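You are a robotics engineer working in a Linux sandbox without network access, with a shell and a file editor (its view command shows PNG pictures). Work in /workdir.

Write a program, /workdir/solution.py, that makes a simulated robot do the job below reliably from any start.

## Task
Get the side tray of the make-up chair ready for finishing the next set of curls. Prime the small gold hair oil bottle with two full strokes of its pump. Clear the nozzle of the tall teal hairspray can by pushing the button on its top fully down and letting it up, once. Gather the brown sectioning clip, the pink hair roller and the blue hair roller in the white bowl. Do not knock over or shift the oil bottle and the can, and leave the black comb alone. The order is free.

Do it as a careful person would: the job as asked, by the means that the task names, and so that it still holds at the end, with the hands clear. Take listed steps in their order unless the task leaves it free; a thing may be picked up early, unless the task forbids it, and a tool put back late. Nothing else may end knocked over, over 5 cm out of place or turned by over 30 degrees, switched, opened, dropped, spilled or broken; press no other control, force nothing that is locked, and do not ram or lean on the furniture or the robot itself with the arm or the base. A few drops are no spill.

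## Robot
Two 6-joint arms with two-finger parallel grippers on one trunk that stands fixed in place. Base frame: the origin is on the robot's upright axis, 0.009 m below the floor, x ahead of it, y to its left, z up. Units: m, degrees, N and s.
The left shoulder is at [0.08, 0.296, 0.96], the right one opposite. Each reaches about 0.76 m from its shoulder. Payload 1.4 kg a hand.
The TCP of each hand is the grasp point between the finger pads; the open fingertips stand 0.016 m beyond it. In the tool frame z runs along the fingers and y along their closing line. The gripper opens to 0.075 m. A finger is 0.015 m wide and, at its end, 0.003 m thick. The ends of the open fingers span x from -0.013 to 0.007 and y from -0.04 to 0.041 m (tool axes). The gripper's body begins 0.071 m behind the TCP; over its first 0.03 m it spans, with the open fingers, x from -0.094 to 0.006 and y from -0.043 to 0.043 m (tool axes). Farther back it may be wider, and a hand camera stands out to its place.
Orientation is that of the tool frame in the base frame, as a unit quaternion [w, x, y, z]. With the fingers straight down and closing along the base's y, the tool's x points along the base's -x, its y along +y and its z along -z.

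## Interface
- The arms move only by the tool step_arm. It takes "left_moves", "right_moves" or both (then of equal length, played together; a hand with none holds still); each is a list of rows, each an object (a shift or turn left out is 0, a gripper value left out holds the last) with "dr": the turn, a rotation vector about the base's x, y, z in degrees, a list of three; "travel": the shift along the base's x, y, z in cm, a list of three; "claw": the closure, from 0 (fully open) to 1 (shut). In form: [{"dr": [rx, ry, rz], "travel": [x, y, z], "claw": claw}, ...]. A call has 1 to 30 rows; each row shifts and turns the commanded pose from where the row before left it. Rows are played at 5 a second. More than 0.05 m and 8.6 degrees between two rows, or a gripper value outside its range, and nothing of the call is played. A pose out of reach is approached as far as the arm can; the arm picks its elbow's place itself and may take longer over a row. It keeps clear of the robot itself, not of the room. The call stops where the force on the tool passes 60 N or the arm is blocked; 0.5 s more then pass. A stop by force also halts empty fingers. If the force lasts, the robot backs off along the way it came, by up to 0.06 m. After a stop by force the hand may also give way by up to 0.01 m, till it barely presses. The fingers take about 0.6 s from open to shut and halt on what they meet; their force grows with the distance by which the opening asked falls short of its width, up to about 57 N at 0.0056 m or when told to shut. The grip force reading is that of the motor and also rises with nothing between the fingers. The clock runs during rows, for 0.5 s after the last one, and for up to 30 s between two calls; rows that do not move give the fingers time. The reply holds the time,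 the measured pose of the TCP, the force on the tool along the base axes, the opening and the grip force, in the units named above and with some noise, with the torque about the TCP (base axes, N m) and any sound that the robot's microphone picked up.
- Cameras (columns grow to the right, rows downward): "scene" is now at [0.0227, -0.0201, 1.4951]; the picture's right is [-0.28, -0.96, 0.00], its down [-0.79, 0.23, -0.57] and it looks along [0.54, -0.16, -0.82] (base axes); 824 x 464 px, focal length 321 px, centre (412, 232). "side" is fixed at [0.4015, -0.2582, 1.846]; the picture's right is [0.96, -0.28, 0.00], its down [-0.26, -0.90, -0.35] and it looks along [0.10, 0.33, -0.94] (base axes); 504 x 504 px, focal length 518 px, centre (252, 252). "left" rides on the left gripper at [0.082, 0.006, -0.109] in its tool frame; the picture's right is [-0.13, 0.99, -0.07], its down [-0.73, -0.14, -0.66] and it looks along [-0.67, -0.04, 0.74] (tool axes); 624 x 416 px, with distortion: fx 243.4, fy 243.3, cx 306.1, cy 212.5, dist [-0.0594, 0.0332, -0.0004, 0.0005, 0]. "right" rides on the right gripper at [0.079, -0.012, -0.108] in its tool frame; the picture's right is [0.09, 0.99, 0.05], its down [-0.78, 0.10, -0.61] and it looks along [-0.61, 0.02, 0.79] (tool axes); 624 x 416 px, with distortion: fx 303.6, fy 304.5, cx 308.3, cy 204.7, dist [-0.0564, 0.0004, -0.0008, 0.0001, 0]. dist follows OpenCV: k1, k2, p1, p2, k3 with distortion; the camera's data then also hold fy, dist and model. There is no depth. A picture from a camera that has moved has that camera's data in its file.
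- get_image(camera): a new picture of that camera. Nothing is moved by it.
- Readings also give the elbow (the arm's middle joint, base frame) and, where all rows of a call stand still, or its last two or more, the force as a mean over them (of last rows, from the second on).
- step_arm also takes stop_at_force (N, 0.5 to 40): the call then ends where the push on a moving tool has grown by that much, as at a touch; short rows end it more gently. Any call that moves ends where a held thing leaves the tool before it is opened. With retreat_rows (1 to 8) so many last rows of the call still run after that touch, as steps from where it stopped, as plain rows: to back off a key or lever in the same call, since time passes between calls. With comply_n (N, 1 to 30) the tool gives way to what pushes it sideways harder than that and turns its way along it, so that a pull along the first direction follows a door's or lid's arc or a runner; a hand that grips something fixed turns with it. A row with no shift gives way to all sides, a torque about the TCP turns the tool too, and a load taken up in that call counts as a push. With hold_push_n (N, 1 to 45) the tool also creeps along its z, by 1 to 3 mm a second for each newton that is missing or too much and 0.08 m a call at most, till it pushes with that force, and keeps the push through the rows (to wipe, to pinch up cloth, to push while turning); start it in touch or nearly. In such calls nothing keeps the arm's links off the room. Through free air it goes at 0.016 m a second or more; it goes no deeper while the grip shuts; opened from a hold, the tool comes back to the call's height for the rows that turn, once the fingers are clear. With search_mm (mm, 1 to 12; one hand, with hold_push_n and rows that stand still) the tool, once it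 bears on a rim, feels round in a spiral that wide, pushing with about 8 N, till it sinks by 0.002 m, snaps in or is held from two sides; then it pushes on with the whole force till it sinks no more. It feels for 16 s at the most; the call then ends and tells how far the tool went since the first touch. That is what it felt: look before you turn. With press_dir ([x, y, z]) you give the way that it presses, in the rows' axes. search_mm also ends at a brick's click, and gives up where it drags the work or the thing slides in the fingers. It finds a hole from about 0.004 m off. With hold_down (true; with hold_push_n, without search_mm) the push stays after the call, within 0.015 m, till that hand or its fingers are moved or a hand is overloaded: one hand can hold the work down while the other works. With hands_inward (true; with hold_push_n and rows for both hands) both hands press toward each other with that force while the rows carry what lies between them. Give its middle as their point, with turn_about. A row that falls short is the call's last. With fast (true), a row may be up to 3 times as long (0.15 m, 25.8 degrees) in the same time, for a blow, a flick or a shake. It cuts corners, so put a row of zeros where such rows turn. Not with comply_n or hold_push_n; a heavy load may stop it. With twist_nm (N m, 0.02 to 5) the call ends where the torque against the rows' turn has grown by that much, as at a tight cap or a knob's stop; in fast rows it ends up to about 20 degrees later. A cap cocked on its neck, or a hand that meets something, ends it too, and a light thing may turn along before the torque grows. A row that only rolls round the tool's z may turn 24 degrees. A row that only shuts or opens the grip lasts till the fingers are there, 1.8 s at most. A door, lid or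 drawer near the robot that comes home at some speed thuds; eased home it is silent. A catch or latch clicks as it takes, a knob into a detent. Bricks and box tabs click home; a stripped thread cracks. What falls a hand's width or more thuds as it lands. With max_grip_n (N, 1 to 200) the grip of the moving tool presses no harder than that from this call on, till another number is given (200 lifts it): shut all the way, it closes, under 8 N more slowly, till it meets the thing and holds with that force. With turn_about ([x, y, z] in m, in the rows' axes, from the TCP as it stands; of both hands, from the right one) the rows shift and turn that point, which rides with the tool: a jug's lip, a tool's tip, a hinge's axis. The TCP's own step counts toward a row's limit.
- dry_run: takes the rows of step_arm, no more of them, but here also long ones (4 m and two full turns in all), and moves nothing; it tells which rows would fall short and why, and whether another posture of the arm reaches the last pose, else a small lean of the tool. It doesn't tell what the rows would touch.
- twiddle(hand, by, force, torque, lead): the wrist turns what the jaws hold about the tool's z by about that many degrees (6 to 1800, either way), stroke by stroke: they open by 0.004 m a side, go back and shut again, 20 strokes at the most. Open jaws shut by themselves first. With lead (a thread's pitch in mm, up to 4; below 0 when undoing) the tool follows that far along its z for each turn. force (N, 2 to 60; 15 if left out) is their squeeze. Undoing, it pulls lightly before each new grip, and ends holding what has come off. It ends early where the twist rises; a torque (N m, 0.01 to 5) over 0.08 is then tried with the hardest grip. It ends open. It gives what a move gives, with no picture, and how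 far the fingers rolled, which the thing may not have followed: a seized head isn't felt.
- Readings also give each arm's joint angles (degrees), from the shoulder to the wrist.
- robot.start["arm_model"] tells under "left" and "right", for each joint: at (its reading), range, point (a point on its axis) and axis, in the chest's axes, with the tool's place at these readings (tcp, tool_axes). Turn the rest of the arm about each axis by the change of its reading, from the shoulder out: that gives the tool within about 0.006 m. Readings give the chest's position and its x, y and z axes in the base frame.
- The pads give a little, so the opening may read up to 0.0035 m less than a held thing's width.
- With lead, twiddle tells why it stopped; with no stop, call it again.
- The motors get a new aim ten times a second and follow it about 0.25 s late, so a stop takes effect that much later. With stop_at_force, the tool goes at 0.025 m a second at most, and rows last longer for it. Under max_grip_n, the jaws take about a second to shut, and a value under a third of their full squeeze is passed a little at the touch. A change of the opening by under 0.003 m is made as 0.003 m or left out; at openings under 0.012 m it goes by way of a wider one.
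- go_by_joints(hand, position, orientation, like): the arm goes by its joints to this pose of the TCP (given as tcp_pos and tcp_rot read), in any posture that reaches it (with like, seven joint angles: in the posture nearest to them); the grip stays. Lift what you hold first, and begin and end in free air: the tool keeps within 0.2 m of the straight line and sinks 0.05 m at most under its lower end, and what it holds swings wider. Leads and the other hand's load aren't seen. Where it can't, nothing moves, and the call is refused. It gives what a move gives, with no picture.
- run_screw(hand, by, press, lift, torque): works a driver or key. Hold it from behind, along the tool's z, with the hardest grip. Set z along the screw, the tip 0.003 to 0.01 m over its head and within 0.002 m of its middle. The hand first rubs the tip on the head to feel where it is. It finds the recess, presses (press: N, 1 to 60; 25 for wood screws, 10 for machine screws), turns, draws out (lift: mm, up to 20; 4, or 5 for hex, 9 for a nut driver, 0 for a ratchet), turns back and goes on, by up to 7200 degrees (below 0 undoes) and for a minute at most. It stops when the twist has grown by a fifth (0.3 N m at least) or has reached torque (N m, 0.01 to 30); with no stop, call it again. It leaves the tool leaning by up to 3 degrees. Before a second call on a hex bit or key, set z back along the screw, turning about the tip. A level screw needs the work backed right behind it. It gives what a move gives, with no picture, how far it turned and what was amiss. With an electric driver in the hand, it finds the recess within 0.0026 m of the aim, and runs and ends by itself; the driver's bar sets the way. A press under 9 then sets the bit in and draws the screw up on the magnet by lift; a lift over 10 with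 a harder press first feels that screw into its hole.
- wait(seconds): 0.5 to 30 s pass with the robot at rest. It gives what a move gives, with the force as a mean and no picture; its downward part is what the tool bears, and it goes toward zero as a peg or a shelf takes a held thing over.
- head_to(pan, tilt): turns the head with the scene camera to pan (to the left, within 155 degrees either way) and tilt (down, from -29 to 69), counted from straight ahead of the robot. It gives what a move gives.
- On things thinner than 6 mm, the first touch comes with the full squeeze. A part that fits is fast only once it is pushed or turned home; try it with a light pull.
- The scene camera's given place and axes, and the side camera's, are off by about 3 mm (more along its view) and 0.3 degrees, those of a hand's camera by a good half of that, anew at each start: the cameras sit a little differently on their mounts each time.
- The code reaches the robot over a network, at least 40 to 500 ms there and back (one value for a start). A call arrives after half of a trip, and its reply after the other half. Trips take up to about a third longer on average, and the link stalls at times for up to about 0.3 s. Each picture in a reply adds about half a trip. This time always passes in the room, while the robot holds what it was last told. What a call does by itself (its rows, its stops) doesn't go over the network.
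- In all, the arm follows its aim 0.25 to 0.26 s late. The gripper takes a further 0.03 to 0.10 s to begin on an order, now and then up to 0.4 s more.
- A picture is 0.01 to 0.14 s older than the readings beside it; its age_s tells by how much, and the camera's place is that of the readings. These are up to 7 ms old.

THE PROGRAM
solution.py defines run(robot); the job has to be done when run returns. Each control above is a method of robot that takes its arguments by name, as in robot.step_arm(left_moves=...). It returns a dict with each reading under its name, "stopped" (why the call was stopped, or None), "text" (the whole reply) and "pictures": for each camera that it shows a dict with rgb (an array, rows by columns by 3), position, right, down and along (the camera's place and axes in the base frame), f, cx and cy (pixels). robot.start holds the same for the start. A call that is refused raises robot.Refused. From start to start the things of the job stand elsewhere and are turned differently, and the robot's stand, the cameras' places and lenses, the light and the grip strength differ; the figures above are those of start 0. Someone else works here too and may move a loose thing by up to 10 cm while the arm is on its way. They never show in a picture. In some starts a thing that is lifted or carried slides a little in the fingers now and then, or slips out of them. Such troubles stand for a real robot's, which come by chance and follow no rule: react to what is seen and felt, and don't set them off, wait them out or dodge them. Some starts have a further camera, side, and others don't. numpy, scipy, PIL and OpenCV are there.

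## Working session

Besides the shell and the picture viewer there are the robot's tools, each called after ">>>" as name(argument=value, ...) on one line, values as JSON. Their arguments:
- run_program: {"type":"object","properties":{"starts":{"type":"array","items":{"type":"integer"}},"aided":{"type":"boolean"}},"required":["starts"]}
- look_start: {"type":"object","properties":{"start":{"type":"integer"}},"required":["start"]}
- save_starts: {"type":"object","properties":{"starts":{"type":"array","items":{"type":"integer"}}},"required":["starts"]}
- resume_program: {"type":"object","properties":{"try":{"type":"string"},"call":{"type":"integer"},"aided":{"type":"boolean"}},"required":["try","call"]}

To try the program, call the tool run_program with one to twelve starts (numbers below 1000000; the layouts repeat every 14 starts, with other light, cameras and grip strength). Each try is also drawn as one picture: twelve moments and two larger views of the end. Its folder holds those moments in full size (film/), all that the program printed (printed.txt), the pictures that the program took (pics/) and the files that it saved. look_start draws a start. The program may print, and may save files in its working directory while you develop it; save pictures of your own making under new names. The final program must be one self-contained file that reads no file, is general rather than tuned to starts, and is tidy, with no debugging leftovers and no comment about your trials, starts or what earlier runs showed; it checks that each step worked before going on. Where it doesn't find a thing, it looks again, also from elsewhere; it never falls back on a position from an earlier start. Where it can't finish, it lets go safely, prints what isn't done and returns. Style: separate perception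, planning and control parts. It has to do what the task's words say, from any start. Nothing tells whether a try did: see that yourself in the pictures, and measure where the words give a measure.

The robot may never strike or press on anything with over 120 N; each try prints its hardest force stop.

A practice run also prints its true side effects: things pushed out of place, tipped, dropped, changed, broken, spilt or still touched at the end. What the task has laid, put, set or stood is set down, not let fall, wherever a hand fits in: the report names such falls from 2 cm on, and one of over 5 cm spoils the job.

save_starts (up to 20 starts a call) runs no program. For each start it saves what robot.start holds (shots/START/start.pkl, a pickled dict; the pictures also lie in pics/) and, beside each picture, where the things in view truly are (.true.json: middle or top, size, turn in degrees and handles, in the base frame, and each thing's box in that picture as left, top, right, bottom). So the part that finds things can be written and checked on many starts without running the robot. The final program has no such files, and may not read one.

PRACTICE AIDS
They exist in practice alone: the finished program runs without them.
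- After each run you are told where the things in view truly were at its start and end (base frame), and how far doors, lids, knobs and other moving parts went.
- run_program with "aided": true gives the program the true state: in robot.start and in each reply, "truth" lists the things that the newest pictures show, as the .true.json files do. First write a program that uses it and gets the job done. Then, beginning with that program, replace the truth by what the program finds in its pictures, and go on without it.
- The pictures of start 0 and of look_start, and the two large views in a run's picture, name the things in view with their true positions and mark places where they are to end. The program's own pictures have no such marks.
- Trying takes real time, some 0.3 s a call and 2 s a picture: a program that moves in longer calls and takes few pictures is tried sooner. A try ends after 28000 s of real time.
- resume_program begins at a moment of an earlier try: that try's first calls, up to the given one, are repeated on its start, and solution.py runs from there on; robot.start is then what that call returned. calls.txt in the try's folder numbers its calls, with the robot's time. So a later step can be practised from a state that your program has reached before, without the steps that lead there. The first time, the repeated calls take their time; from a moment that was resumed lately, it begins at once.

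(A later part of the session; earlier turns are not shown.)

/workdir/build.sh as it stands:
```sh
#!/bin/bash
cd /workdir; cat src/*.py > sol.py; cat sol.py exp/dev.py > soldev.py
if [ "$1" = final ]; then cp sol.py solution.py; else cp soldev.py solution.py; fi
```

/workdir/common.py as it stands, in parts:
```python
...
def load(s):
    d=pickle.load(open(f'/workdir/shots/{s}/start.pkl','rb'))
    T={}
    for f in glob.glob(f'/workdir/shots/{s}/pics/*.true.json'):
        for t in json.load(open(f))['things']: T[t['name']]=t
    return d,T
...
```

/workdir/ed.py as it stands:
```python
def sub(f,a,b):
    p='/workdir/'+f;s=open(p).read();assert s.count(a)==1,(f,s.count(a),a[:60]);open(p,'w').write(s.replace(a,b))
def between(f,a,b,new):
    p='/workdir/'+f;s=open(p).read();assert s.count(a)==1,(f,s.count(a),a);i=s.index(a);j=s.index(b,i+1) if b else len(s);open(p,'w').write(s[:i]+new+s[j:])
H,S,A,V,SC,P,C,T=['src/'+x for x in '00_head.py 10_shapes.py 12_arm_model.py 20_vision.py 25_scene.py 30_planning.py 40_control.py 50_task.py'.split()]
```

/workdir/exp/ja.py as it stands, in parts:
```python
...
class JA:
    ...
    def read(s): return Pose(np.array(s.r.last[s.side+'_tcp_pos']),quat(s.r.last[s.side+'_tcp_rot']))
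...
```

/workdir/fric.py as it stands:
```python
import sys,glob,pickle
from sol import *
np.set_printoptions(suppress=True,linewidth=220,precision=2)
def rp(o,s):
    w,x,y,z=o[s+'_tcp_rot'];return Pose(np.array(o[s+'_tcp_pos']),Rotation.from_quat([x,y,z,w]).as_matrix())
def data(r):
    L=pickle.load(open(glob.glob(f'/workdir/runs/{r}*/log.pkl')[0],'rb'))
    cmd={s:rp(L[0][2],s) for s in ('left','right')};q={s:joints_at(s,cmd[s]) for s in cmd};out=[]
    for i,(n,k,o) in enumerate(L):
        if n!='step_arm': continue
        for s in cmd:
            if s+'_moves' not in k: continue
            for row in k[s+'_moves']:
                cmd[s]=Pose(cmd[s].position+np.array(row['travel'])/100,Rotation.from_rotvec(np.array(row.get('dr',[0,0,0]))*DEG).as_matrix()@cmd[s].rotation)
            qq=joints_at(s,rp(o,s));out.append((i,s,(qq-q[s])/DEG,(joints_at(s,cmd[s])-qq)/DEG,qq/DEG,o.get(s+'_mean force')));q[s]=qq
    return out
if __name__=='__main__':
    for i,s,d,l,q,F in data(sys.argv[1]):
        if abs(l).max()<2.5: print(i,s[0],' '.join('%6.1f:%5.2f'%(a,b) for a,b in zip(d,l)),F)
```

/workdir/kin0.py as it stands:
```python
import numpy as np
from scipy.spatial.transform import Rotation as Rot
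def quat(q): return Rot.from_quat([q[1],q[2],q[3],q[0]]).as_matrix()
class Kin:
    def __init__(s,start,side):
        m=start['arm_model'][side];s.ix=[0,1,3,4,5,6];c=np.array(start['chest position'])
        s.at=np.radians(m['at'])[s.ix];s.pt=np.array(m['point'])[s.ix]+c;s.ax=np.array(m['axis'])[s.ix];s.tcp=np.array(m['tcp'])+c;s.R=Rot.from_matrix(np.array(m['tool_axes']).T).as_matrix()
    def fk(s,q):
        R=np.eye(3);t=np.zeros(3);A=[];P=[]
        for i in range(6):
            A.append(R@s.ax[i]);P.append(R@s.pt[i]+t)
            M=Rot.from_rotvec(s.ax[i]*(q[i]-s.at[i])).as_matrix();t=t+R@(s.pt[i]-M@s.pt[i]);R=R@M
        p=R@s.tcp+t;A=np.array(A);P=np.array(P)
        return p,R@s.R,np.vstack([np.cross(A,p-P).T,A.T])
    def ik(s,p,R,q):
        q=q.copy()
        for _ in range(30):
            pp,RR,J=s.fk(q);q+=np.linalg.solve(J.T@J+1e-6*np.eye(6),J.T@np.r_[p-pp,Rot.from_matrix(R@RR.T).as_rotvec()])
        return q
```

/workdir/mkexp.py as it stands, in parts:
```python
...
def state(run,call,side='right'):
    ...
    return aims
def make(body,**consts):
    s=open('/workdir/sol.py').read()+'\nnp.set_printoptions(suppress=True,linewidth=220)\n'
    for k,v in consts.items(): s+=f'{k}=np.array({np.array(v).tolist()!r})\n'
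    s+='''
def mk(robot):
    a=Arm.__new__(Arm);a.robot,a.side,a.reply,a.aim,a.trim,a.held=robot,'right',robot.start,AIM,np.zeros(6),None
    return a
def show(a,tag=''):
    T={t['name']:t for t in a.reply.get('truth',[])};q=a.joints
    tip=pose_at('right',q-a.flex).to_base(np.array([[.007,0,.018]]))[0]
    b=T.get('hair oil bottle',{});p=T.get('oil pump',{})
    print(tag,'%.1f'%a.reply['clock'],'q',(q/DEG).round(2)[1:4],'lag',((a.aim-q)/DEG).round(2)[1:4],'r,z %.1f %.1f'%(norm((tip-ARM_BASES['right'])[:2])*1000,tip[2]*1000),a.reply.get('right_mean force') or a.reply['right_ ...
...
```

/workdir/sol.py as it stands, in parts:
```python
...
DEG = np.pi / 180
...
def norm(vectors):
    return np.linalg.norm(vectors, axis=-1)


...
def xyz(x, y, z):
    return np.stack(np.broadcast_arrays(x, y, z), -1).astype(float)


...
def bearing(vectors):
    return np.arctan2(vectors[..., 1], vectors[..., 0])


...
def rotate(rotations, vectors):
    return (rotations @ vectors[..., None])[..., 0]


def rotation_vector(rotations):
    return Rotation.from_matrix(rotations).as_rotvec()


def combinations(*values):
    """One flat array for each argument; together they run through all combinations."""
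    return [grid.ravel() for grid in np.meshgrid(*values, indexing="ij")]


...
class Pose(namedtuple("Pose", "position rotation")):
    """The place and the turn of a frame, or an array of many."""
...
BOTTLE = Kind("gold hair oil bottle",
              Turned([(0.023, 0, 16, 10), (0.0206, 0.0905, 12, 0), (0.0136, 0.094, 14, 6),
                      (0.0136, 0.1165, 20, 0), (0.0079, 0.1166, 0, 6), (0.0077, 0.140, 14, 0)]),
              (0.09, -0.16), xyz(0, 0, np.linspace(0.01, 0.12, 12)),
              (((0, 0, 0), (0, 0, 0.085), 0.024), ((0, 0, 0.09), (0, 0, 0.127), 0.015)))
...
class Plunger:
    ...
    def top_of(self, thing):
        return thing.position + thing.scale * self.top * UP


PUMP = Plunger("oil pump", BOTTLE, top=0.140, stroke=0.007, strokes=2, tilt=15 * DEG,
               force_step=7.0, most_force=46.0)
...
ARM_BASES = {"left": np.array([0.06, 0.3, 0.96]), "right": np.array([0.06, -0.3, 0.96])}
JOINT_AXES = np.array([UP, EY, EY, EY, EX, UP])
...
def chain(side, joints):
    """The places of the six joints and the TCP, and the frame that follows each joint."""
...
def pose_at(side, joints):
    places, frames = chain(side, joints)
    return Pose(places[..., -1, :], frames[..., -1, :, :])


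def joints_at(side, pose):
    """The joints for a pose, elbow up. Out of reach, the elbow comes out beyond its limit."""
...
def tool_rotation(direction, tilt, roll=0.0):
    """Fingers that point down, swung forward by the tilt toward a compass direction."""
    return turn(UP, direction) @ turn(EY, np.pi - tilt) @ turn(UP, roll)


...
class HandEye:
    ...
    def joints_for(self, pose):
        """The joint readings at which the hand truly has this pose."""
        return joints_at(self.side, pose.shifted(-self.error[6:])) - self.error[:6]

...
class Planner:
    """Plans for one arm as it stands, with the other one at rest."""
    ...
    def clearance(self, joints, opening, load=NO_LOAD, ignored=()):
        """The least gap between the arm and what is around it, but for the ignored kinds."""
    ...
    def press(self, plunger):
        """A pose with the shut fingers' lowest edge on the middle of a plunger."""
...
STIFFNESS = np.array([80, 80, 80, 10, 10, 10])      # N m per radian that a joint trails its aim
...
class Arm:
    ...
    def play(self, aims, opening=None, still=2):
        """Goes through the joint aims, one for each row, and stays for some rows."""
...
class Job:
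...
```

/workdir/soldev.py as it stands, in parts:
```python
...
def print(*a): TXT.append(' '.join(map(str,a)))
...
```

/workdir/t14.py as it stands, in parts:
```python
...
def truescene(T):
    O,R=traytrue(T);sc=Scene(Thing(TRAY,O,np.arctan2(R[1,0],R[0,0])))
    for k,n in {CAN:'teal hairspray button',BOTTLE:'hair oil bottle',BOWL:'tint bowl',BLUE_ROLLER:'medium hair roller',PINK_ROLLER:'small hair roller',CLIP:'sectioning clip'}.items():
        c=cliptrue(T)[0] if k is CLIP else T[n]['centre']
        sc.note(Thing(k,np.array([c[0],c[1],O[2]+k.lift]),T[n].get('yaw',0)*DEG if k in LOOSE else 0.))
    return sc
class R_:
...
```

```bash
cd /workdir && for r in 006 007 008 009 010 011 012 013; do echo "=== $r"; sed -n '/^def run(robot)/,$p' runs/${r}_start10/solution.py | tail -22 | cut -c1-200; echo ---; tail -14 runs/${r}_start10/printed.txt | cut -c1-260; done
```

```text
=== 006
            t=truth(o);g=t.get(name,{})
            print(tag,round(o['clock'],1),'tip',((a.tip()-pu)@turn(UP,az)*1000).round(1),'q',(a.now()/DEG).round(1),'lag',((a.q-a.now())/DEG).round(1),'F',o.get('right_mean force'),o['stopped'],g.get(
            return g.get('now',0),t.get(body,{}).get('tilt',0)
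        show('back',a.go(q_for(pu-.08*e+.04*UP)));r.get_image(camera='right')
        show('over',a.go(q_for(pu+.003*e+.03*UP)))
        q=q_for(pu+.003*e+.008*UP);show('hover',a.go(q,n=4))
        show('hover',a.go(a.q+q-a.now(),n=2));r.get_image(camera='right')
        q0=a.now();show('relax',a.go(q0,n=2))
        per=-levers('right',q0,TIP)[:,2]/KP;print('per N',per/DEG)
        more=0
        for F in np.arange(1,26):
            o=a.go(q0+per*F,n=2);now,tl=show(f'F{F}',o)
            more+=now>=full
            if more>3 or tl>3 or o['stopped']: print(o['text']);break
        r.get_image(camera='right')
        for f in np.arange(F-2,-1,-2): show(f'F{f}',a.go(q0+per*f,n=3))
        show('off',a.go(q0-per,n=2));r.get_image(camera='right')
        if name=='oil pump':
            show('quick',a.go(q0+per*F,n=10));r.get_image(camera='right')
            show('off',a.go(q0-per,n=10))
        show('over',a.go(q_for(pu+.003*e+.03*UP)))
        show('back',a.go(q_for(pu-.1*e+.04*UP)))
---
  File "solution.py", line 242, in main
    show('hover',a.go(a.q+q-a.now(),n=2));r.get_image(camera='right')
                 ~~~~^^^^^^^^^^^^^^^^^^^
  File "solution.py", line 225, in go
    for i in range(0,len(rows),30): o=s.r.step_arm(**{s.side+'_moves':rows[i:i+30]},**k)
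                                      ~~~~~~~~~~~~^^^^^^^^^^^^^^^^^^^^^^^^^^^^^^^^^^^^^^
  File "solution.py", line 174, in g
    o=f(**k); LOG.append((n,k,o))
           ~~~~~~~~~~~~^^
Refused: row 1 steps farther than a row can; nothing moved
=== 007
        q=q_for(pu+.002*UP);show('hover',a.go(q,n=6))
        show('hover',a.go(a.q+q-a.now(),n=2));r.get_image(camera='right')
        q0=a.now();show('relax',a.go(q0,n=2))
        per=-levers('right',q0,TIP)[:,2]/KP*1.056;print('per N',per/DEG)
        more=0
        if mode=='plain':
            for F in np.arange(2,44,2):
                o=a.go(q0+per*F,n=2);now,tl=show(f'F{F}',o)
                more+=now>=full
                if F%8==0: r.get_image(camera='right')
                if more>4 or tl>3 or o['stopped']: break
            if not o['stopped']:
                for f in np.arange(F-4,-1,-4): show(f'F{f}',a.go(q0+per*f,n=3))
        else:
            for F in (5,10,20,30):
                o=a.go(still=15,hold_push_n=F,press_dir=[0,0,-1],hold_down=True);now,tl=show(f'P{F}',o);print(o['text'][-700:])
                if tl>3: break
            a.P=a.read();a.q=a.now()
            show('still',a.go(still=3))
        show('off',a.go(q0-per));r.get_image(camera='right')
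        show('over',a.go(q_for(pu+.03*UP)))
        show('back',a.go(q_for(pu-.1*e+.04*UP)))
---
right_grip_width: 0.0
right_finger_force: 44.8
right_joint angles: [6.2, 59.5, 0.0, 105.0, -58.7, 90.4, -3.0]
right_elbow: [0.306, -0.273, 1.0941]
right joints allow a turn about the tool's z of: [120.0, -120.0]
chest position: [-0.001, -0.0001, 0.9601]
chest axes: [[1.0, 0.0, 0.001], [0.0, 1.0, 0.0], [-0.001, 0.0, 1.0]]
head pan, tilt: [-10.4, 47.4]
stops so far: 1
still 78.5 tip [  57.9  -24.4 -138.4] q [ 59.7 104.9 -59. ] lag [-0.3  0.2  0.4] 0.002 F [-24.8, -7.36, 28.63] None -0.0 [59. 14.  0.] 0
off 82.3 tip [ -74.9   19.6 -124.6] q [ 33.9 109.2   1.7] lag [-9.5 -4.1 -9.5] 0.151 F [4.87, 0.47, -2.17] None -0.0 [61. 16.  0.] 0
over 84.5 tip [ -82.    19.6 -108.6] q [ 31.3 107.7   7.7] lag [-8.6 -6.5 -8.8] 0.156 F [1.37, 0.25, -3.27] None -0.0 [61. 16.  0.] 0
back 87.0 tip [-179.9   20.1  -92.5] q [ 11.1 131.8   3.6] lag [-9.9 -7.6 -6.1] 0.15 F [4.43, -0.12, -0.88] None -0.0 [61. 16.  0.] 0
                                                                                                                                                                                                                                                                    
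=== 008
    T=truth(r.start);a=JA(r,'right')
    a.go(joints_at('right',Pose(a.P.position+[0,0,.09],tool_rotation(0,35*DEG))),claw=1)
    name,body,full='oil pump','hair oil bottle',.0069
    tilt=75
    pu=np.array(truth(r.last)[name]['handles'][0]);az=bearing(pu-ARM_BASES['right']);e=heading(az);R=tool_rotation(az,tilt*DEG)
    def q_for(p): return joints_at('right',Pose(p-R@TIP,R))-OFF
    def show(tag,o):
        t=truth(o);g=t.get(name,{})
        print(tag,round(o['clock'],1),'tip',((a.tip()-pu)@turn(UP,az)*1000).round(1),'q',(a.now()/DEG).round(1)[1:4],'lag',((a.q-a.now())/DEG).round(1)[1:4],round(norm(a.P.position-a.read().position),
        if o['stopped']: print(o['text'][-400:]);raise SystemExit
    show('back',a.go(q_for(pu-.08*e+.04*UP)))
    show('over',a.go(q_for(pu+.03*UP)))
    q=q_for(pu+.002*UP);show('hover',a.go(q,n=6))
    show('hover',a.go(a.q+q-a.now(),n=2));r.get_image(camera='right')
    q0=a.now();show('relax',a.go(q0,n=2))
    per=-levers('right',q0,TIP)[:,2]/KP*1.056;print('per N',per/DEG)
    show('F8',a.go(q0+per*8,n=6))
    for F in (12,16,20,24,28,32):
        show(f'P{F}',a.go(q0+per*F,n=3,still=3,hold_push_n=F-2,press_dir=[0,0,-1],hold_down=True));r.get_image(camera='right')
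    show('down',a.go(q0+per*8,n=8))
    show('off',a.go(q0-per*2,n=6));r.get_image(camera='right')
    show('still',a.go(still=3))
---
per N [-0.          0.39962029  0.31465154  1.38281186  0.00831339  0.00086842]
F8 18.7 tip [-2.3 -0.5 -1.6] q [ 25.2 120.8 -37.6] lag [ 3.1  2.3 10.6] 0.09 F [0.48, 0.41, 8.71] [0.1, -0.2, 8.2] None -0.0 [0. 0. 0.] 0
P12 20.7 tip [-3.3 -0.5 -4.8] q [ 25.5 121.  -37.8] lag [ 4.5  3.3 16.3] 0.132 F [0.43, -0.28, 12.04] [0.0, -0.6, 12.5] None 0.0004 [0. 0. 0.] 0
P16 23.3 tip [ -4.4  -0.8 -10.7] q [ 26.  121.  -37.2] lag [ 5.6  4.6 21.3] 0.172 F [-0.48, -0.35, 15.06] [-0.6, 0.3, 14.9] None 0.0023 [ 0.  0. -2.] 0
P20 26.3 tip [ 1.7 -0.3  0.6] q [ 26.4 121.7 -42.3] lag [0. 0. 0.] 0.0 F [2.08, 0.11, 18.12] [-3.5, -0.6, 2.1] stopped in row 6 (right hand): the arm was blocked (hand on something outside); the commanded pose is now the measured one 0.0001 [0. 0. 0.] 0
, -42.3, 88.4, -0.4]
right_elbow: [0.1959, -0.2831, 1.1961]
right joints allow a turn about the tool's z of: [120.0, -110.0]
chest position: [0.0, -0.0, 0.9601]
chest axes: [[1.0, -0.0001, 0.0], [0.0001, 1.0, 0.0], [0.0, 0.0, 1.0]]
head pan, tilt: [-10.4, 47.4]
stops so far: 1
stopped in row 6 (right hand): the arm was blocked (hand on something outside); the commanded pose is now the measured one
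                                                                                                                                                                                                                                                                    
=== 009
    name,body,full='oil pump','hair oil bottle',.0069
    tilt=75
    pu=np.array(truth(r.last)[name]['handles'][0]);az=bearing(pu-ARM_BASES['right']);e=heading(az);R=tool_rotation(az,tilt*DEG)
    def q_for(p): return joints_at('right',Pose(p-R@TIP,R))-OFF
    def show(tag,o):
        t=truth(o);g=t.get(name,{})
        print(tag,round(o['clock'],1),'tip',((a.tip()-pu)@turn(UP,az)*1000).round(1),'q',(a.now()/DEG).round(1)[1:4],'lag',((a.q-a.now())/DEG).round(1)[1:4],round(norm(a.P.position-a.read().position),
        if o['stopped']: print(o['text'][-400:]);raise SystemExit
    show('back',a.go(q_for(pu-.08*e+.04*UP)))
    show('over',a.go(q_for(pu+.03*UP)))
    q=q_for(pu+.002*UP);show('hover',a.go(q,n=6))
    show('hover',a.go(a.q+q-a.now(),n=2));r.get_image(camera='right')
    q0=a.now();show('relax',a.go(q0,n=2))
    per=-levers('right',q0,TIP)[:,2]/KP*1.056;print('per N',per/DEG)
    for k in range(2):
        show('F8',a.go(q0+per*8,n=6))
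        show('F16',a.go(q0+per*16,n=4));r.get_image(camera='right')
        show('deep',a.go(q0+per*24,q0+per*32,*[q0+per*32]*(1+k),q0+per*24,q0+per*16,n=4));r.get_image(camera='right')
        show('down',a.go(q0+per*8,n=4))
        show('off',a.go(q0-per*2,n=6));r.get_image(camera='right')
        show('still',a.go(q0,n=2,still=3))
    show('over',a.go(q_for(pu+.03*UP)))
---
relax 16.2 tip [0.7 0.  3.5] q [ 25.2 120.3 -37.7] lag [ 0.  0. -0.] 0.0 F [-0.2, -0.24, 0.82] [-0.6, -0.2, -0.1] None -0.0 [0. 0. 0.] 0
per N [-0.          0.40023676  0.31527734  1.38249798  0.00836811  0.00245329]
F8 18.7 tip [-1.7 -0.6 -1.5] q [ 25.2 120.3 -36.6] lag [ 3.2  2.5 10. ] 0.089 F [0.0, 0.24, 8.56] [0.2, 0.6, 8.5] None -0.0 [0. 0. 0.] 0
F16 20.7 tip [-5.3 -0.2 -9.9] q [ 25.6 120.6 -35.9] lag [ 6.   4.7 20.3] 0.171 F [-1.22, -0.2, 15.52] [-1.8, -0.6, 15.3] None 0.0023 [ 0.  0. -2.] 0
deep 23.4 tip [-12.1   0.2 -18.2] q [ 25.8 122.9 -38.4] lag [0. 0. 0.] 0.0 F None [-6.4, -2.1, 2.0] stopped in row 7 (right hand): the arm was blocked (hand on something outside); the commanded pose is now the measured one -0.0 [2. 1. 0.] 1
.4, -0.6]
right_elbow: [0.1938, -0.2829, 1.1982]
right joints allow a turn about the tool's z of: [120.0, -110.0]
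chest position: [-0.0001, -0.0, 0.9601]
chest axes: [[1.0, -0.0001, 0.0001], [0.0001, 1.0, 0.0], [-0.0001, 0.0, 1.0]]
head pan, tilt: [-10.4, 47.4]
stops so far: 1
stopped in row 7 (right hand): the arm was blocked (hand on something outside); the commanded pose is now the measured one
                                                                                                                                                                                                                                                                    
=== 010
    pu=np.array(truth(r.last)[name]['handles'][0]);az=bearing(pu-ARM_BASES['right']);e=heading(az);R=tool_rotation(az,tilt*DEG)
    def q_for(p): return joints_at('right',Pose(p-R@TIP,R))-OFF
    def show(tag,o):
        t=truth(o);g=t.get(name,{})
        print(tag,round(o['clock'],1),'tip',((a.tip()-pu)@turn(UP,az)*1000).round(1),'q',(a.now()/DEG).round(1)[1:4],'lag',((a.q-a.now())/DEG).round(1)[1:4],round(norm(a.P.position-a.read().position),
        if o['stopped']: print(o['text'][-400:]);raise SystemExit
    show('back',a.go(q_for(pu-.08*e+.04*UP)))
    show('over',a.go(q_for(pu+.03*UP)))
    q=q_for(pu+.002*UP);show('hover',a.go(q,n=6))
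    show('hover',a.go(a.q+q-a.now(),n=2));r.get_image(camera='right')
    q0=a.now();show('relax',a.go(q0,n=2))
    per=-levers('right',q0,TIP)[:,2]/KP*1.056;print('per N',per/DEG)
    for k in range(2):
        show('F8',a.go(q0+per*8,n=6));r.get_image(camera='right')
        for F in (11,14,17,20,23,26,29,32,35,38,35,32,29,26,23,20,17,14):
            show(f'F{F}',a.go(q0+per*F,n=1,still=0))
            if k==0: r.get_image(camera='right')
        show('down',a.go(q0+per*8,n=4))
        show('off',a.go(q0-per*2,n=6));r.get_image(camera='right')
        show('still',a.go(q0,n=2,still=3))
    show('over',a.go(q_for(pu+.03*UP)))
    show('back',a.go(q_for(pu-.1*e+.04*UP)))
---
F11 20.3 tip [-2.4  0.1 -4.3] q [ 25.6 120.8 -37.7] lag [ 4.1  3.4 14.4] 0.122 F None [0.8, -0.3, 11.7] None -0.0 [0. 0. 0.] 0
F14 21.9 tip [-3.5  0.6 -6.7] q [ 25.6 120.8 -37.1] lag [ 5.2  4.4 17.9] 0.154 F None [0.1, -1.6, 13.6] None 0.0014 [ 0.  0. -1.] 0
F17 23.4 tip [ -6.   -0.1 -11.3] q [ 25.7 121.1 -36.8] lag [ 6.3  5.  21.9] 0.182 F None [1.1, -0.3, 16.7] None 0.0027 [ 0.  0. -3.] 0
F20 24.9 tip [ -8.2  -1.4 -18.2] q [ 26.2 121.2 -36.3] lag [ 7.1  5.8 25.5] 0.208 F None [0.7, 0.8, 18.7] None 0.0038 [ 0.  0. -4.] 0
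F23 27.0 tip [-0.1  0.6  0.3] q [ 26.1 122.  -42.2] lag [0. 0. 0.] 0.0 F None [-5.1, -1.0, 2.8] stopped in row 1 (right hand): the arm was blocked (hand on something outside); the commanded pose is now the measured one -0.0 [0. 0. 0.] 0
42.0, 88.3, -0.5]
right_elbow: [0.1951, -0.283, 1.1971]
right joints allow a turn about the tool's z of: [120.0, -110.0]
chest position: [-0.0001, -0.0, 0.9601]
chest axes: [[1.0, -0.0001, 0.0], [0.0001, 1.0, 0.0], [0.0, 0.0, 1.0]]
head pan, tilt: [-10.4, 47.4]
stops so far: 1
stopped in row 1 (right hand): the arm was blocked (hand on something outside); the commanded pose is now the measured one
                                                                                                                                                                                                                                                                    
=== 011
        try:
            show('F14',a.go(*at(14),n=8))
            if mode=='slow': show('slow',a.go(*at(*range(15,43)),n=1))
            if mode=='quick': show('quick',a.go(*at(18,22,26,30,34,38,38,34,30,26,22,18,14),n=1))
            if mode=='hold26': show('hold26',a.go(*at(18,22,*[26]*12,22,18,14),n=1))
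            if mode=='fast': show('fast',a.go(*at(18,22,26,30,34,38,38,38,38,34,30,26,22,18,14),n=1,fast=True))
            if mode=='pushrows': show('pushrows',a.go(*at(18,22,26,30,34,38,38,38,38,34,30,26,22,18,14),n=1,still=0,hold_push_n=26,press_dir=[0,0,-1],hold_down=True))
            if mode=='creep':
                for F in (18,21,24,27,30): show(f'creep{F}',a.go(still=12,hold_push_n=F,press_dir=unit(pose_at('right',at(24)[0]).position-pose_at('right',at(14)[0]).position).tolist(),hold_down=True)
                raise Stop
            if mode=='touch': show('touch',a.go(*at(18,22,26,30,34,38,34,30,26,22,18,14),n=1,still=0,stop_at_force=15,retreat_rows=6))
            show('off',a.go(q0-per*2,n=8))
        except Stop:
            a.go(still=3);a.P=a.read();a.q=a.now()
            for _ in range(4):
                a.go(joints_at('right',a.P.shifted(.05*UP)),still=3);a.P=a.read();a.q=a.now()
                if a.tip()[2]>pu[2]+.02: break
        q=q_for(pu-.08*e+.06*UP);d=np.ones(6)*2*DEG;lag=0
        for sg in (1,-1):
            a.go(q+sg*d);a.go(q,n=4);lag=lag+(a.now()-a.q)/2
        a.q=a.q+lag;a.P=pose_at('right',a.q);print('resync',(lag/DEG).round(1))
MODES=['hold26','quick','fast','pushrows','slow','touch','creep']
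---
relax 163.8 tip [ 0.2 -0.3  3. ] lag [ 0.  -0.1  0.2] 0.001 F [-0.12, -0.02, 0.01] [0.3, -1.2, 0.3]  -0.0 [0. 0. 0.] 0
F14 166.7 tip [-4.7 -0.7 -5.8] lag [ 5.9  3.8 18.7] 0.16 F [0.67, -0.03, 14.09] [-0.4, -0.4, 14.1]  0.0014 [ 0.  0. -1.] 0
touch 172.0 tip [-1.8 -0.8 -4.5] lag [0. 0. 0.] 0.0 F None [-4.1, 0.0, 2.1] stopped in row 3 (right hand): the arm was blocked (hand on something outside); the comman -0.0 [8. 1. 0.] 0
resync [-0.1 -0.9 -0.3  0.7  0.  -0.1]
== creep
relax 195.6 tip [ 0.  -0.8  3.1] lag [-0.  -0.   0.1] 0.0 F [-0.58, -0.01, -1.36] [-0.9, -0.1, -0.3]  -0.0 [0. 0. 0.] 0
F14 198.5 tip [-4.5 -1.5 -5.6] lag [ 6.   4.3 17.7] 0.162 F [0.05, -0.11, 13.82] [0.5, 0.3, 13.6]  0.0014 [ 0.  0. -1.] 0
creep18 201.8 tip [ -94.7    1.  -130.9] lag [  1.5 -11.8  23.5] 0.013 F [5.26, 0.69, 4.56] [7.9, 0.9, 2.8]  -0.0 [ 9. 17.  0.] 0
creep21 205.0 tip [-111.3    3.9 -124.5] lag [ -1.7 -23.2  48.9] 0.022 F [9.0, 1.67, 7.19] [11.8, 2.7, 8.2]  -0.0 [ 9. 17.  0.] 0
creep24 208.2 tip [-123.4    5.2 -122.8] lag [ -8.4 -28.5  68.6] 0.032 F [16.99, 2.97, 11.61] [21.1, 3.2, 16.9]  -0.0 [ 9. 17.  0.] 0
creep27 211.5 tip [-123.5    5.  -122.9] lag [ -8.3 -28.5  68.3] 0.032 F [23.64, 3.89, 24.12] [22.7, 4.8, 25.4]  -0.0 [ 9. 17.  0.] 0
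creep30 214.8 tip [-123.7    5.1 -122.8] lag [ -8.2 -28.5  68.3] 0.032 F [25.11, 3.67, 29.06] [24.9, 3.8, 30.3]  -0.0 [ 9. 17.  0.] 0
resync [-0.   0.2 -0.4  0.   0.   0.3]
                                                                                                                                                                                                                                                                    
=== 012
        try:
            at=lambda *D:[q0+per/per[1:4].sum()*d*DEG*1.056 for d in D]
            print('deg per N',per[1:4].sum()/DEG/1.056)
            show('26',a.go(*at(26),n=8))
            if mode=='edge':
                for d in np.arange(34,46,.7): show(f'{d:.1f}',a.go(*at(d),n=1,still=4))
            if mode=='w1': show(mode,a.go(*at(31,36,36,44,52,44,36,31),n=1))
            if mode=='w2': show(mode,a.go(*at(31,38,38,46,54,46,38,31),n=1))
            if mode=='w3': show(mode,a.go(*at(31,34,34,42,50,50,42,34,31),n=1))
            if mode=='w4': show(mode,a.go(*at(31,36,36,44,52,52,44,36,31),n=1))
            if mode=='w5': show(mode,a.go(*at(31,38,38,46,46,38,31),n=1))
            show('off',a.go(q0-per*2,n=8))
        except Stop:
            a.go(still=3);a.P=a.read();a.q=a.now()
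            for _ in range(4):
                a.go(joints_at('right',a.P.shifted(.05*UP)),still=3);a.P=a.read();a.q=a.now()
                if a.tip()[2]>pu[2]+.02: break
        q=q_for(pu-.08*e+.06*UP);d=np.ones(6)*2*DEG;lag=0
        for sg in (1,-1):
            a.go(q+sg*d);a.go(q,n=4);lag=lag+(a.now()-a.q)/2
        a.q=a.q+lag;a.P=pose_at('right',a.q);print('resync',(lag/DEG).round(1))
MODES=['w5','w1','w2','w3','w4','edge']
---
== w5
relax 14.4 tip [2.9 0.2 3.1] lag [0. 0. 0.] 0.0 F [-0.75, -0.24, -0.64] [-0.6, -1.2, -0.5]  -0.0 [0. 0. 0.] 0
deg per N 1.7524389553738628
26 17.2 tip [-2.7 -0.9 -6.4] lag [ 5.6  4.3 15.7] 0.141 F [0.19, 0.34, 14.51] [0.0, -0.2, 14.2]  0.0016 [ 0.  0. -2.] 0
w5 19.8 tip [ -85.8    0.1 -116.5] lag [0.9 0.6 7. ] 0.039 F [0.25, -0.04, 7.98] [0.9, 0.2, -2.1]  -0.0 [ -94.  121. -117.] 90
off 22.7 tip [ 8.3  1.4 10.4] lag [-0.6 -0.8 -0.1] 0.013 F [-0.87, -0.15, -2.63] [-0.2, 0.1, -2.0]  -0.0 [ -94.  121. -117.] 90
resync [-0.1  0.   0.3 -0.5 -0.1  0.1]
== w1
                                                                                                                                                                                                                                                                    
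=== 013
    def go(s,*qs,n=None,claw=None,still=2,**k):
        rows=[]
        for q in qs:
            Q=pose_at(s.side,q)
            m=n or int(max(1,np.ceil(norm(Q.position-s.P.position)/.025),np.ceil(abs(q-s.q).max()/DEG/4)))
            for i in range(m):
                Q=pose_at(s.side,s.q+(q-s.q)*(i+1)/m)
                rows.append({'travel':((Q.position-s.P.position)*100).tolist(),'dr':(rotation_vector(Q.rotation@s.P.rotation.T)/DEG).tolist()});s.P=Q
            s.q=q
        rows+=[{'travel':[0,0,0]}]*still
        if claw is not None: rows[0]['claw']=claw
        for i in range(0,len(rows),30): o=s.r.step_arm(**{s.side+'_moves':rows[i:i+30]},**k)
        if o['stopped'] and 'commanded pose is now' in o['stopped']: s.P=s.read();s.q=s.now()
        LOG.append(('cmdq',s.side,s.q.copy()))
        return o
def main(r):
    a=JA(r,'right');b=JA(r,'left')
    b.go(joints_at('left',Pose(np.array([.29,.33,1.03]),tool_rotation(0.1,20*DEG))))
    r.head_to(pan=-35,tilt=45)
    for tilt,roll,claw in ((50,0,1),(100,0,1),(100,90,1),(100,-90,0),(100,0,0)):
        o=a.go(joints_at('right',Pose(np.array([.42,-.15,1.15 if tilt==50 else 1.28]),tool_rotation(.4,tilt*DEG,roll*DEG))),claw=claw,still=5);r.get_image(camera='scene');r.get_image(camera='side');r.
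        print(o['stopped'],(a.q-a.now())/DEG)
---
None [ 0.11624488 -0.45189562 -0.59595301 -0.12372174  0.08069649 -0.16568376]
None [ 0.20020184 -0.06772279  0.03643797 -0.22755275 -0.05735152 -0.27153233]
None [-0.37488403 -0.2093383   0.46034847 -0.30017207 -0.51180887  0.29355855]
None [ 0.24352706  0.13111367  0.15501333  0.0208666   0.21279363 -0.59005648]
None [-0.09746346 -0.13335053 -0.52644514  0.35182334 -0.25124504  0.00986972]
                                                                                                                                                                                                                                                                    
```

```bash
cd /workdir && ./build.sh && grep -E "^==|^(hold26|quick|slow|pushrows|F14|touch)" runs/011_start10/printed.txt | cut -c1-220; sed -n 20,32p runs/015_start12/calls.txt | cut -c1-150
cat > exp/e17.py <<'E'
from mkexp import *
aims=state('015_start12',26)
make('''
def run(robot):
    a=mk(robot)
    per=(AIM-REST)/28.1
    for F in np.arange(29,45,1.5):
        try: a.play([REST+F*per],still=4)
        except Trouble as t:
            print(F,t);break
        P,Q=pose_at('right',a.aim),pose_at('right',a.joints)
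        show(a,'%.1f pos %.3f rot %.1f'%(F,norm(P.position-Q.position),norm(rotation_vector(P.rotation@Q.rotation.T))/DEG))
    else:
        a.play(REST+np.outer(np.linspace(F,0,20),per))
    show(a,'end')
''',AIM=aims[26],REST=aims[16])
E
OMP_NUM_THREADS=1 PYTHONPATH=. python exp/e17.py
```

```text
== hold26
F14 18.5 tip [-4.2 -1.9 -6.4] lag [ 5.4  4.1 18.1] 0.153 F [-1.0, 0.14, 14.15] [-0.5, 0.5, 14.3]  0.0014 [ 0.  0. -1.] 0
hold26 20.3 tip [ -8.9  -0.2 -11. ] lag [0. 0. 0.] 0.0 F None [-5.8, -1.4, 2.6] stopped in row 6 (right hand): the arm was blocked (hand on something outside); the comman -0.0 [1. 1. 0.] 1
== quick
F14 46.7 tip [-3.2 -0.8 -6.6] lag [ 5.3  4.4 18. ] 0.155 F [0.12, 0.08, 13.73] [0.5, 0.1, 12.8]  0.0013 [ 0.  0. -1.] 0
quick 48.6 tip [-14.1  -1.8 -25.6] lag [0. 0. 0.] 0.0 F None [-3.5, -0.3, 0.8] stopped in row 6 (right hand): the arm was blocked (hand on something outside); the comman -0.0 [8. 8. 1.] 1
== fast
F14 74.9 tip [-4.9 -2.8 -6.6] lag [ 5.7  4.1 18. ] 0.156 F [-0.06, 0.25, 14.02] [-0.2, -0.6, 13.9]  0.0014 [ 0.  0. -1.] 0
== pushrows
F14 108.2 tip [-4.7 -0.8 -6.1] lag [ 5.8  4.1 18. ] 0.157 F [-0.19, -0.5, 13.88] [-0.7, -0.6, 13.8]  0.0014 [ 0.  0. -1.] 0
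pushrows 110.2 tip [ -9.6  -2.1 -23.4] lag [0. 0. 0.] 0.0 F None [-2.2, 0.2, 0.4] stopped in row 6 (right hand): the arm was blocked (hand on something outside); the comman -0.0 [  5. -17.   0.] 0
== slow
F14 136.8 tip [-3.8  0.3 -6.1] lag [ 5.7  4.1 18.3] 0.158 F [-0.44, -0.13, 13.91] [-1.0, -0.1, 14.6]  0.0014 [ 0.  0. -1.] 0
slow 140.0 tip [-6.8 -0.4 -8.7] lag [0. 0. 0.] 0.0 F None [-9.4, -0.7, 4.1] stopped in row 12 (right hand): the arm was blocked (hand on something outside); the comma -0.0 [4. 1. 0.] 0
== touch
F14 166.7 tip [-4.7 -0.7 -5.8] lag [ 5.9  3.8 18.7] 0.16 F [0.67, -0.03, 14.09] [-0.4, -0.4, 14.1]  0.0014 [ 0.  0. -1.] 0
touch 172.0 tip [-1.8 -0.8 -4.5] lag [0. 0. 0.] 0.0 F None [-4.1, 0.0, 2.1] stopped in row 3 (right hand): the arm was blocked (hand on something outside); the comman -0.0 [8. 1. 0.] 0
== creep
F14 198.5 tip [-4.5 -1.5 -5.6] lag [ 6.   4.3 17.7] 0.162 F [0.05, -0.11, 13.82] [0.5, 0.3, 13.6]  0.0014 [ 0.  0. -1.] 0
20 49.3 s step_arm
21 49.6 s get_image
22 52.3 s step_arm
23 52.6 s get_image
24 55.3 s step_arm
25 55.6 s get_image
26 57.7 s step_arm
27 58.0 s get_image
28 62.9 s step_arm
29 64.3 s step_arm
30 65.8 s step_arm
31 67.2 s step_arm
32 67.5 s get_imageTraceback (most recent call last):
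  File "/workdir/exp/e17.py", line 1, in <module>
    from mkexp import *
  File "/workdir/mkexp.py", line 2, in <module>
    from fric import *
  File "/workdir/fric.py", line 2, in <module>
    from sol import *
  File "/workdir/sol.py", line 14, in <module>
    import cv2
ModuleNotFoundError: No module named 'cv2'
```

```bash
cd /workdir && echo $PYTHONPATH; which python; mv exp/e17.py e17.py; OMP_NUM_THREADS=1 python e17.py && tail -15 solution.py
```

```text
/bin/python
    b=T.get('hair oil bottle',{});p=T.get('oil pump',{})
    print(tag,'%.1f'%a.reply['clock'],'q',(q/DEG).round(2)[1:4],'lag',((a.aim-q)/DEG).round(2)[1:4],'r,z %.1f %.1f'%(norm((tip-ARM_BASES['right'])[:2])*1000,tip[2]*1000),a.reply.get('right_mean force') or a.reply['right_contact_force'],p.get('now'),b.get('centre'),b.get('tilt'))

def run(robot):
    a=mk(robot)
    per=(AIM-REST)/28.1
    for F in np.arange(29,45,1.5):
        try: a.play([REST+F*per],still=4)
        except Trouble as t:
            print(F,t);break
        P,Q=pose_at('right',a.aim),pose_at('right',a.joints)
        show(a,'%.1f pos %.3f rot %.1f'%(F,norm(P.position-Q.position),norm(rotation_vector(P.rotation@Q.rotation.T))/DEG))
    else:
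        a.play(REST+np.outer(np.linspace(F,0,20),per))
    show(a,'end')
```

>>> resume_program(try="015_start12", call=26, aided=true)

```text
start 12: the program ran to its end; ended at 83 s after 12 calls; force stops 0; side effects: hair oil pump was pressed out of turn; hair oil pump is still touched; hair oil pump was not taken as far as it goes; picture: runs/017_start12/film.png
truly, at the start (base frame, m): oil pump middle [0.601, 0.079, 0.905], slid to -0.0 (shut 0.0, open 0.007); teal hairspray button middle [0.623, 0.139, 1.012], slid to -0.0 (shut 0.0, open 0.003); sectioning clip middle [0.439, 0.356, 0.782], turned -65.0 degrees; tint bowl middle [0.5, 0.201, 0.806], turned 96.0 degrees; small hair roller middle [0.397, 0.249, 0.789], turned 96.0 degrees; medium hair roller middle [0.342, 0.309, 0.793], turned 96.0 degrees; brown clip jaw middle [0.429, 0.35, 0.782], turned to -0.0 degrees (shut 0.0, open 32.0); tail comb middle [0.556, 0.311, 0.777], turned 136.0 degrees; firm hold hairspray can middle [0.623, 0.139, 0.889], turned 68.0 degrees; hair oil bottle middle [0.599, 0.078, 0.834], turned 126.0 degrees
truly, at the end (base frame, m): oil pump middle [0.601, 0.079, 0.899], slid to 0.0069 (shut 0.0, open 0.007); teal hairspray button middle [0.623, 0.139, 1.012], slid to -0.0 (shut 0.0, open 0.003); sectioning clip middle [0.439, 0.356, 0.782], turned -65.0 degrees; tint bowl middle [0.5, 0.201, 0.806], turned 96.0 degrees; small hair roller middle [0.397, 0.249, 0.789], turned 96.0 degrees; medium hair roller middle [0.342, 0.309, 0.793], turned 96.0 degrees; firm hold hairspray can middle [0.623, 0.139, 0.889], turned 68.0 degrees; hair oil bottle middle [0.599, 0.078, 0.834], turned 126.0 degrees; tail comb middle [0.556, 0.311,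 0.777], turned 136.0 degrees; brown clip jaw middle [0.429, 0.35, 0.782], turned to -0.0 degrees (shut 0.0, open 32.0)
truly, parts that move: oil pump slides from 0 (shut) to 7 (open) mm: -0 at the start, -0 to 6.9 on the way, 6.9 at the end; teal hairspray button slides from 0 (shut) to 3 (open) mm: -0 at the start, -0 to -0 on the way, -0 at the end; brown clip jaw turns from 0 (shut) to 32 (open) degrees: -0 at the start, -0 to -0 on the way, -0 at the end
29.0 pos 0.004 rot 0.5 59.5 q [-25.02 113.59  75.93] lag [-0.41  0.65  0.27] r,z 171.9 1002.9 [2.55, 0.31, 1.86] 0.0069 [0.599, 0.078, 0.834] 0
30.5 pos 0.004 rot 0.5 61.3 q [-25.02 113.59  75.93] lag [-0.41  0.65  0.27] r,z 171.9 1002.9 [2.44, 0.04, 1.75] 0.0069 [0.599, 0.078, 0.834] 0
32.0 pos 0.004 rot 0.5 63.1 q [-25.02 113.59  75.93] lag [-0.41  0.65  0.27] r,z 171.9 1002.9 [2.54, 0.12, 1.82] 0.0069 [0.599, 0.078, 0.834] 0
33.5 pos 0.004 rot 0.5 65.0 q [-25.02 113.59  75.93] lag [-0.41  0.65  0.27] r,z 171.9 1002.9 [2.56, 0.37, 1.77] 0.0069 [0.599, 0.078, 0.834] 0
35.0 pos 0.004 rot 0.5 66.8 q [-25.02 113.59  75.93] lag [-0.41  0.65  0.27] r,z 171.9 1002.9 [2.5, 0.0, 1.92] 0.0069 [0.599, 0.078, 0.834] 0
36.5 pos 0.004 rot 0.5 68.6 q [-25.02 113.59  75.93] lag [-0.41  0.65  0.27] r,z 171.9 1002.9 [2.36, 0.16, 2.0] 0.0069 [0.599, 0.078, 0.834] 0
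38.0 pos 0.004 rot 0.5 70.5 q [-25.02 113.59  75.93] lag [-0.41  0.65  0.27] r,z 171.9 1002.9 [2.46, 0.19, 1.82] 0.0069 [0.599, 0.078, 0.834] 0
39.5 pos 0.004 rot 0.5 72.3 q [-25.02 113.59  75.93] lag [-0.41  0.65  0.27] r,z 171.9 1002.9 [2.56, 0.21, 1.67] 0.0069 [0.599, 0.078, 0.834] 0
41.0 pos 0.004 rot 0.5 74.1 q [-25.02 113.59  75.93] lag [-0.41  0.65  0.27] r,z 171.9 1002.9 [2.44, -0.07, 1.99] 0.0069 [0.599, 0.078, 0.834] 0
42.5 pos 0.004 rot 0.5 75.9 q [-25.02 113.59  75.93] lag [-0.41  0.65  0.27] r,z 171.9 1002.9 [2.78, 0.16, 1.88] 0.0069 [0.599, 0.078, 0.834] 0
44.0 pos 0.004 rot 0.5 77.8 q [-25.02 113.59  75.93] lag [-0.41  0.65  0.27] r,z 171.9 1002.9 [2.84, 0.12, 1.89] 0.0069 [0.599, 0.078, 0.834] 0
end 83.0 q [-25.02 113.59  75.93] lag [-0.41  0.65  0.27] r,z 171.9 1002.9 [2.72, 0.08, 1.86] 0.0069 [0.599, 0.078, 0.834] 0
```

```bash
cd /workdir && python - <<'E'
from ed import *
sub('mkexp.py','def make(body,**consts):',"def make(body,side='right',**consts):")
sub('mkexp.py',"    for k,v in consts.items()","    s+=f'SIDE={side!r}\\n'\n    for k,v in consts.items()")
sub('mkexp.py',"robot,'right',robot.start","robot,SIDE,robot.start")
sub('mkexp.py',"tip=pose_at('right'","tip=pose_at(SIDE")
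sub('mkexp.py',"ARM_BASES['right']","ARM_BASES[SIDE]")
sub('mkexp.py',"a.reply.get('right_mean force') or a.reply['right_contact_force']","a.reply.get(SIDE+'_mean force') or a.reply[SIDE+'_contact_force']")
s=open('e17.py').read().replace("'right'","SIDE").replace("12',26)","12',26,'left')").replace(",AIM=aims",",side='left',AIM=aims");open('e17.py','w').write(s)
E
OMP_NUM_THREADS=1 python e17.py
```

```text
(no output)
```

>>> resume_program(try="015_start12", call=26, aided=true)

```text
start 12: the program ran to its end; ended at 63 s after 3 calls; force stops 0; side effects: hair oil pump was pressed out of turn; hair oil pump is still touched; hair oil pump was not taken as far as it goes; picture: runs/018_start12/film.png
truly, at the start (base frame, m): oil pump middle [0.601, 0.079, 0.905], slid to -0.0 (shut 0.0, open 0.007); teal hairspray button middle [0.623, 0.139, 1.012], slid to -0.0 (shut 0.0, open 0.003); sectioning clip middle [0.439, 0.356, 0.782], turned -65.0 degrees; tint bowl middle [0.5, 0.201, 0.806], turned 96.0 degrees; small hair roller middle [0.397, 0.249, 0.789], turned 96.0 degrees; medium hair roller middle [0.342, 0.309, 0.793], turned 96.0 degrees; brown clip jaw middle [0.429, 0.35, 0.782], turned to -0.0 degrees (shut 0.0, open 32.0); tail comb middle [0.556, 0.311, 0.777], turned 136.0 degrees; firm hold hairspray can middle [0.623, 0.139, 0.889], turned 68.0 degrees; hair oil bottle middle [0.599, 0.078, 0.834], turned 126.0 degrees
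truly, at the end (base frame, m): oil pump middle [0.601, 0.079, 0.905], slid to -0.0 (shut 0.0, open 0.007); teal hairspray button middle [0.623, 0.139, 1.012], slid to -0.0 (shut 0.0, open 0.003); sectioning clip middle [0.439, 0.356, 0.782], turned -65.0 degrees; tint bowl middle [0.5, 0.201, 0.806], turned 96.0 degrees; small hair roller middle [0.397, 0.249, 0.789], turned 96.0 degrees; medium hair roller middle [0.342, 0.309, 0.793], turned 96.0 degrees; firm hold hairspray can middle [0.623, 0.139, 0.889], turned 68.0 degrees; hair oil bottle middle [0.599, 0.077, 0.834], turned 126.0 degrees; tail comb middle [0.556, 0.311, 0.777], turned 136.0 degrees
truly, parts that move: oil pump slides from 0 (shut) to 7 (open) mm: -0 at the start, -0 to 7 on the way, -0 at the end; teal hairspray button slides from 0 (shut) to 3 (open) mm: -0 at the start, -0 to -0 on the way, -0 at the end; brown clip jaw turns from 0 (shut) to 32 (open) degrees: -0 at the start, -0 to -0 on the way, -0 at the end
29.0 pos 0.194 rot 37.8 59.5 q [53.34 46.92 48.29] lag [11.29  7.66 18.75] r,z 582.5 897.6 [-0.4, 1.0, 26.4] 0.007 [0.599, 0.078, 0.834] 0
30.5 stopped in row 5 (left hand): the arm was blocked (hand on something outside); the commanded pose is now the measured one
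end 63.2 q [51.79 46.94 44.75] lag [0. 0. 0.] r,z 592.1 908.7 [-5.29, 2.46, 0.64] -0.0 [0.599, 0.077, 0.834] 0
```

```bash
cd /workdir && cat > t17.py <<'E'
from t14 import *
import sol
def trail(side,q,c):
    pl,fr=chain(side,q);tip=pl[:,-1]+rotate(fr[:,-1],c);ax=rotate(fr,JOINT_AXES)
    lev=np.cross(ax,tip[:,None]-pl[:,:-1]);per=-lev[...,2]/STIFFNESS
    rot=norm((ax*per[...,None]).sum(1));F=39*DEG/rot
    pos=norm(pose_at(side,q+per*F[:,None]).position-pl[:,-1])
    return F,pos
for s in (2,0,12,10,1,11,3):
    d,T=load(s);job=Job(R_(d));job.scene=sc=truescene(T);top=PUMP.top_of(sc.things[BOTTLE])
    side=min(ARM_BASES,key=lambda k:norm(top-ARM_BASES[k]));P=Planner(sc,job.arms[side].eye,job.arms[side].joints,[])
    p=P.press(PUMP);q=P.eye.joints_for(p.target);print(s,side,'r %.3f'%norm((top-ARM_BASES[side])[:2]),'now',(q/DEG).round(),np.round(trail(side,q[None],p.contact[None]),3).ravel())
    ahead=bearing(top-ARM_BASES[side])
    veer,tilt,roll=combinations(np.arange(-90,91,10)*DEG,np.arange(15,91,1)*DEG,np.arange(-90,91,15)*DEG)
    R=tool_rotation(ahead+veer,tilt,roll);c=xyz(.007,.003*np.sign(roll),.018);q=joints_at(side,Pose(top-rotate(R,c),R));F,pos=trail(side,q,c)
    for el in (36,25):
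      for name,m in (('straight',(abs(veer)<.01)&(abs(roll)<.01)),('any',veer<9)):
        ok=np.flatnonzero(m&(q[:,2]>el*DEG)&(abs(q[:,3:5])<82*DEG).all(1)&(abs(q[:,5])<112*DEG));ok=ok[np.argsort(-F[ok])[:1500]]
        ok=ok[P.clearance(q[ok],0.,ignored=[BOTTLE])>.012];i=ok[0]
        print('   ',el,name,'F %.1f pos %.3f'%(F[i],pos[i]),'veer,tilt,roll',(np.array([veer[i],tilt[i],roll[i]])/DEG).round(),(q[i]/DEG).round())
E
OMP_NUM_THREADS=1 python t17.py
```

```text
2 right r 0.691 now [21. 60. 45. 18. -0. -0.] [20.652  0.232]
    36 straight F 21.0 pos 0.231 veer,tilt,roll [ 0. 56.  0.] [21. 62. 39. 23.  0. -0.]
    36 any F 28.8 pos 0.261 veer,tilt,roll [40. 89. 60.] [  6.  81.  37. -27. -55.  59.]
    25 straight F 21.5 pos 0.229 veer,tilt,roll [ 0. 54.  0.] [21. 66. 29. 31.  0.  0.]
    25 any F 30.1 pos 0.269 veer,tilt,roll [40. 89. 90.] [  6.  88.  29. -25. -55.  89.]
0 right r 0.650 now [17. 54. 49. 28. -0. -0.] [22.997  0.221]
    36 straight F 24.0 pos 0.218 veer,tilt,roll [ 0. 47.  0.] [17. 59. 37. 37. -0. -0.]
    36 any F 39.8 pos 0.280 veer,tilt,roll [50. 90. 90.] [  1.  83.  38. -31. -67.  90.]
    25 straight F 24.4 pos 0.217 veer,tilt,roll [ 0. 46.  0.] [17. 61. 32. 41. -0.  0.]
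    25 any F 39.8 pos 0.280 veer,tilt,roll [50. 90. 90.] [  1.  83.  38. -31. -67.  90.]
12 left r 0.583 now [-24.  49.  51.  44. -10. -14.] [29.752  0.204]
    36 straight F 30.8 pos 0.204 veer,tilt,roll [ 0. 35.  0.] [-22.  51.  45.  48.   0.  -0.]
    36 any F 61.7 pos 0.308 veer,tilt,roll [60. 90. 90.] [-41.  73.  60. -43. -79.  90.]
    25 straight F 30.8 pos 0.204 veer,tilt,roll [ 0. 35.  0.] [-22.  51.  45.  48.   0.  -0.]
    25 any F 61.7 pos 0.308 veer,tilt,roll [60. 90. 90.] [-41.  73.  60. -43. -79.  90.]
10 right r 0.540 now [ 9. 44. 56. 50. -0. -0.] [35.438  0.197]
    36 straight F 38.5 pos 0.198 veer,tilt,roll [ 0. 27.  0.] [ 9. 49. 47. 57. -0. -0.]
    36 any F 71.4 pos 0.297 veer,tilt,roll [60. 90. 90.] [-12.  64.  79. -54. -81.  90.]
    25 straight F 38.5 pos 0.198 veer,tilt,roll [ 0. 27.  0.] [ 9. 49. 47. 57. -0. -0.]
    25 any F 71.4 pos 0.297 veer,tilt,roll [60. 90. 90.] [-12.  64.  79. -54. -81.  90.]
1 right r 0.597 now [ 2. 49. 52. 39. -0. -0.] [27.616  0.207]
    36 straight F 29.9 pos 0.205 veer,tilt,roll [ 0. 36.  0.] [ 2. 56. 36. 51. -0. -0.]
    36 any F 59.1 pos 0.312 veer,tilt,roll [60. 90. 90.] [-17.  77.  52. -39. -79.  90.]
    25 straight F 30.6 pos 0.205 veer,tilt,roll [ 0. 35.  0.] [ 2. 59. 30. 56. -0. -0.]
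    25 any F 59.1 pos 0.312 veer,tilt,roll [60. 90. 90.] [-17.  77.  52. -39. -79.  90.]
11 right r 0.585 now [13. 52. 46. 47.  0.  0.] [30.71   0.206]
    36 straight F 32.1 pos 0.205 veer,tilt,roll [ 0. 33.  0.] [13. 56. 38. 53.  0.  0.]
    36 any F 61.4 pos 0.309 veer,tilt,roll [60. 90. 90.] [ -6.  75.  59. -43. -79.  90.]
    25 straight F 32.9 pos 0.205 veer,tilt,roll [ 0. 32.  0.] [13. 59. 32. 57.  0.  0.]
    25 any F 61.4 pos 0.309 veer,tilt,roll [60. 90. 90.] [ -6.  75.  59. -43. -79.  90.]
3 right r 0.518 now [15. 38. 71. 42. -0. -0.] [35.957  0.197]
    36 straight F 39.0 pos 0.198 veer,tilt,roll [ 0. 27.  0.] [15. 41. 64. 48. -0. -0.]
    36 any F 78.5 pos 0.296 veer,tilt,roll [-60.  90. -90.] [ 37.  64.  86. -60.  81. -90.]
    25 straight F 39.0 pos 0.198 veer,tilt,roll [ 0. 27.  0.] [15. 41. 64. 48. -0. -0.]
    25 any F 78.5 pos 0.296 veer,tilt,roll [-60.  90. -90.] [ 37.  64.  86. -60.  81. -90.]
```

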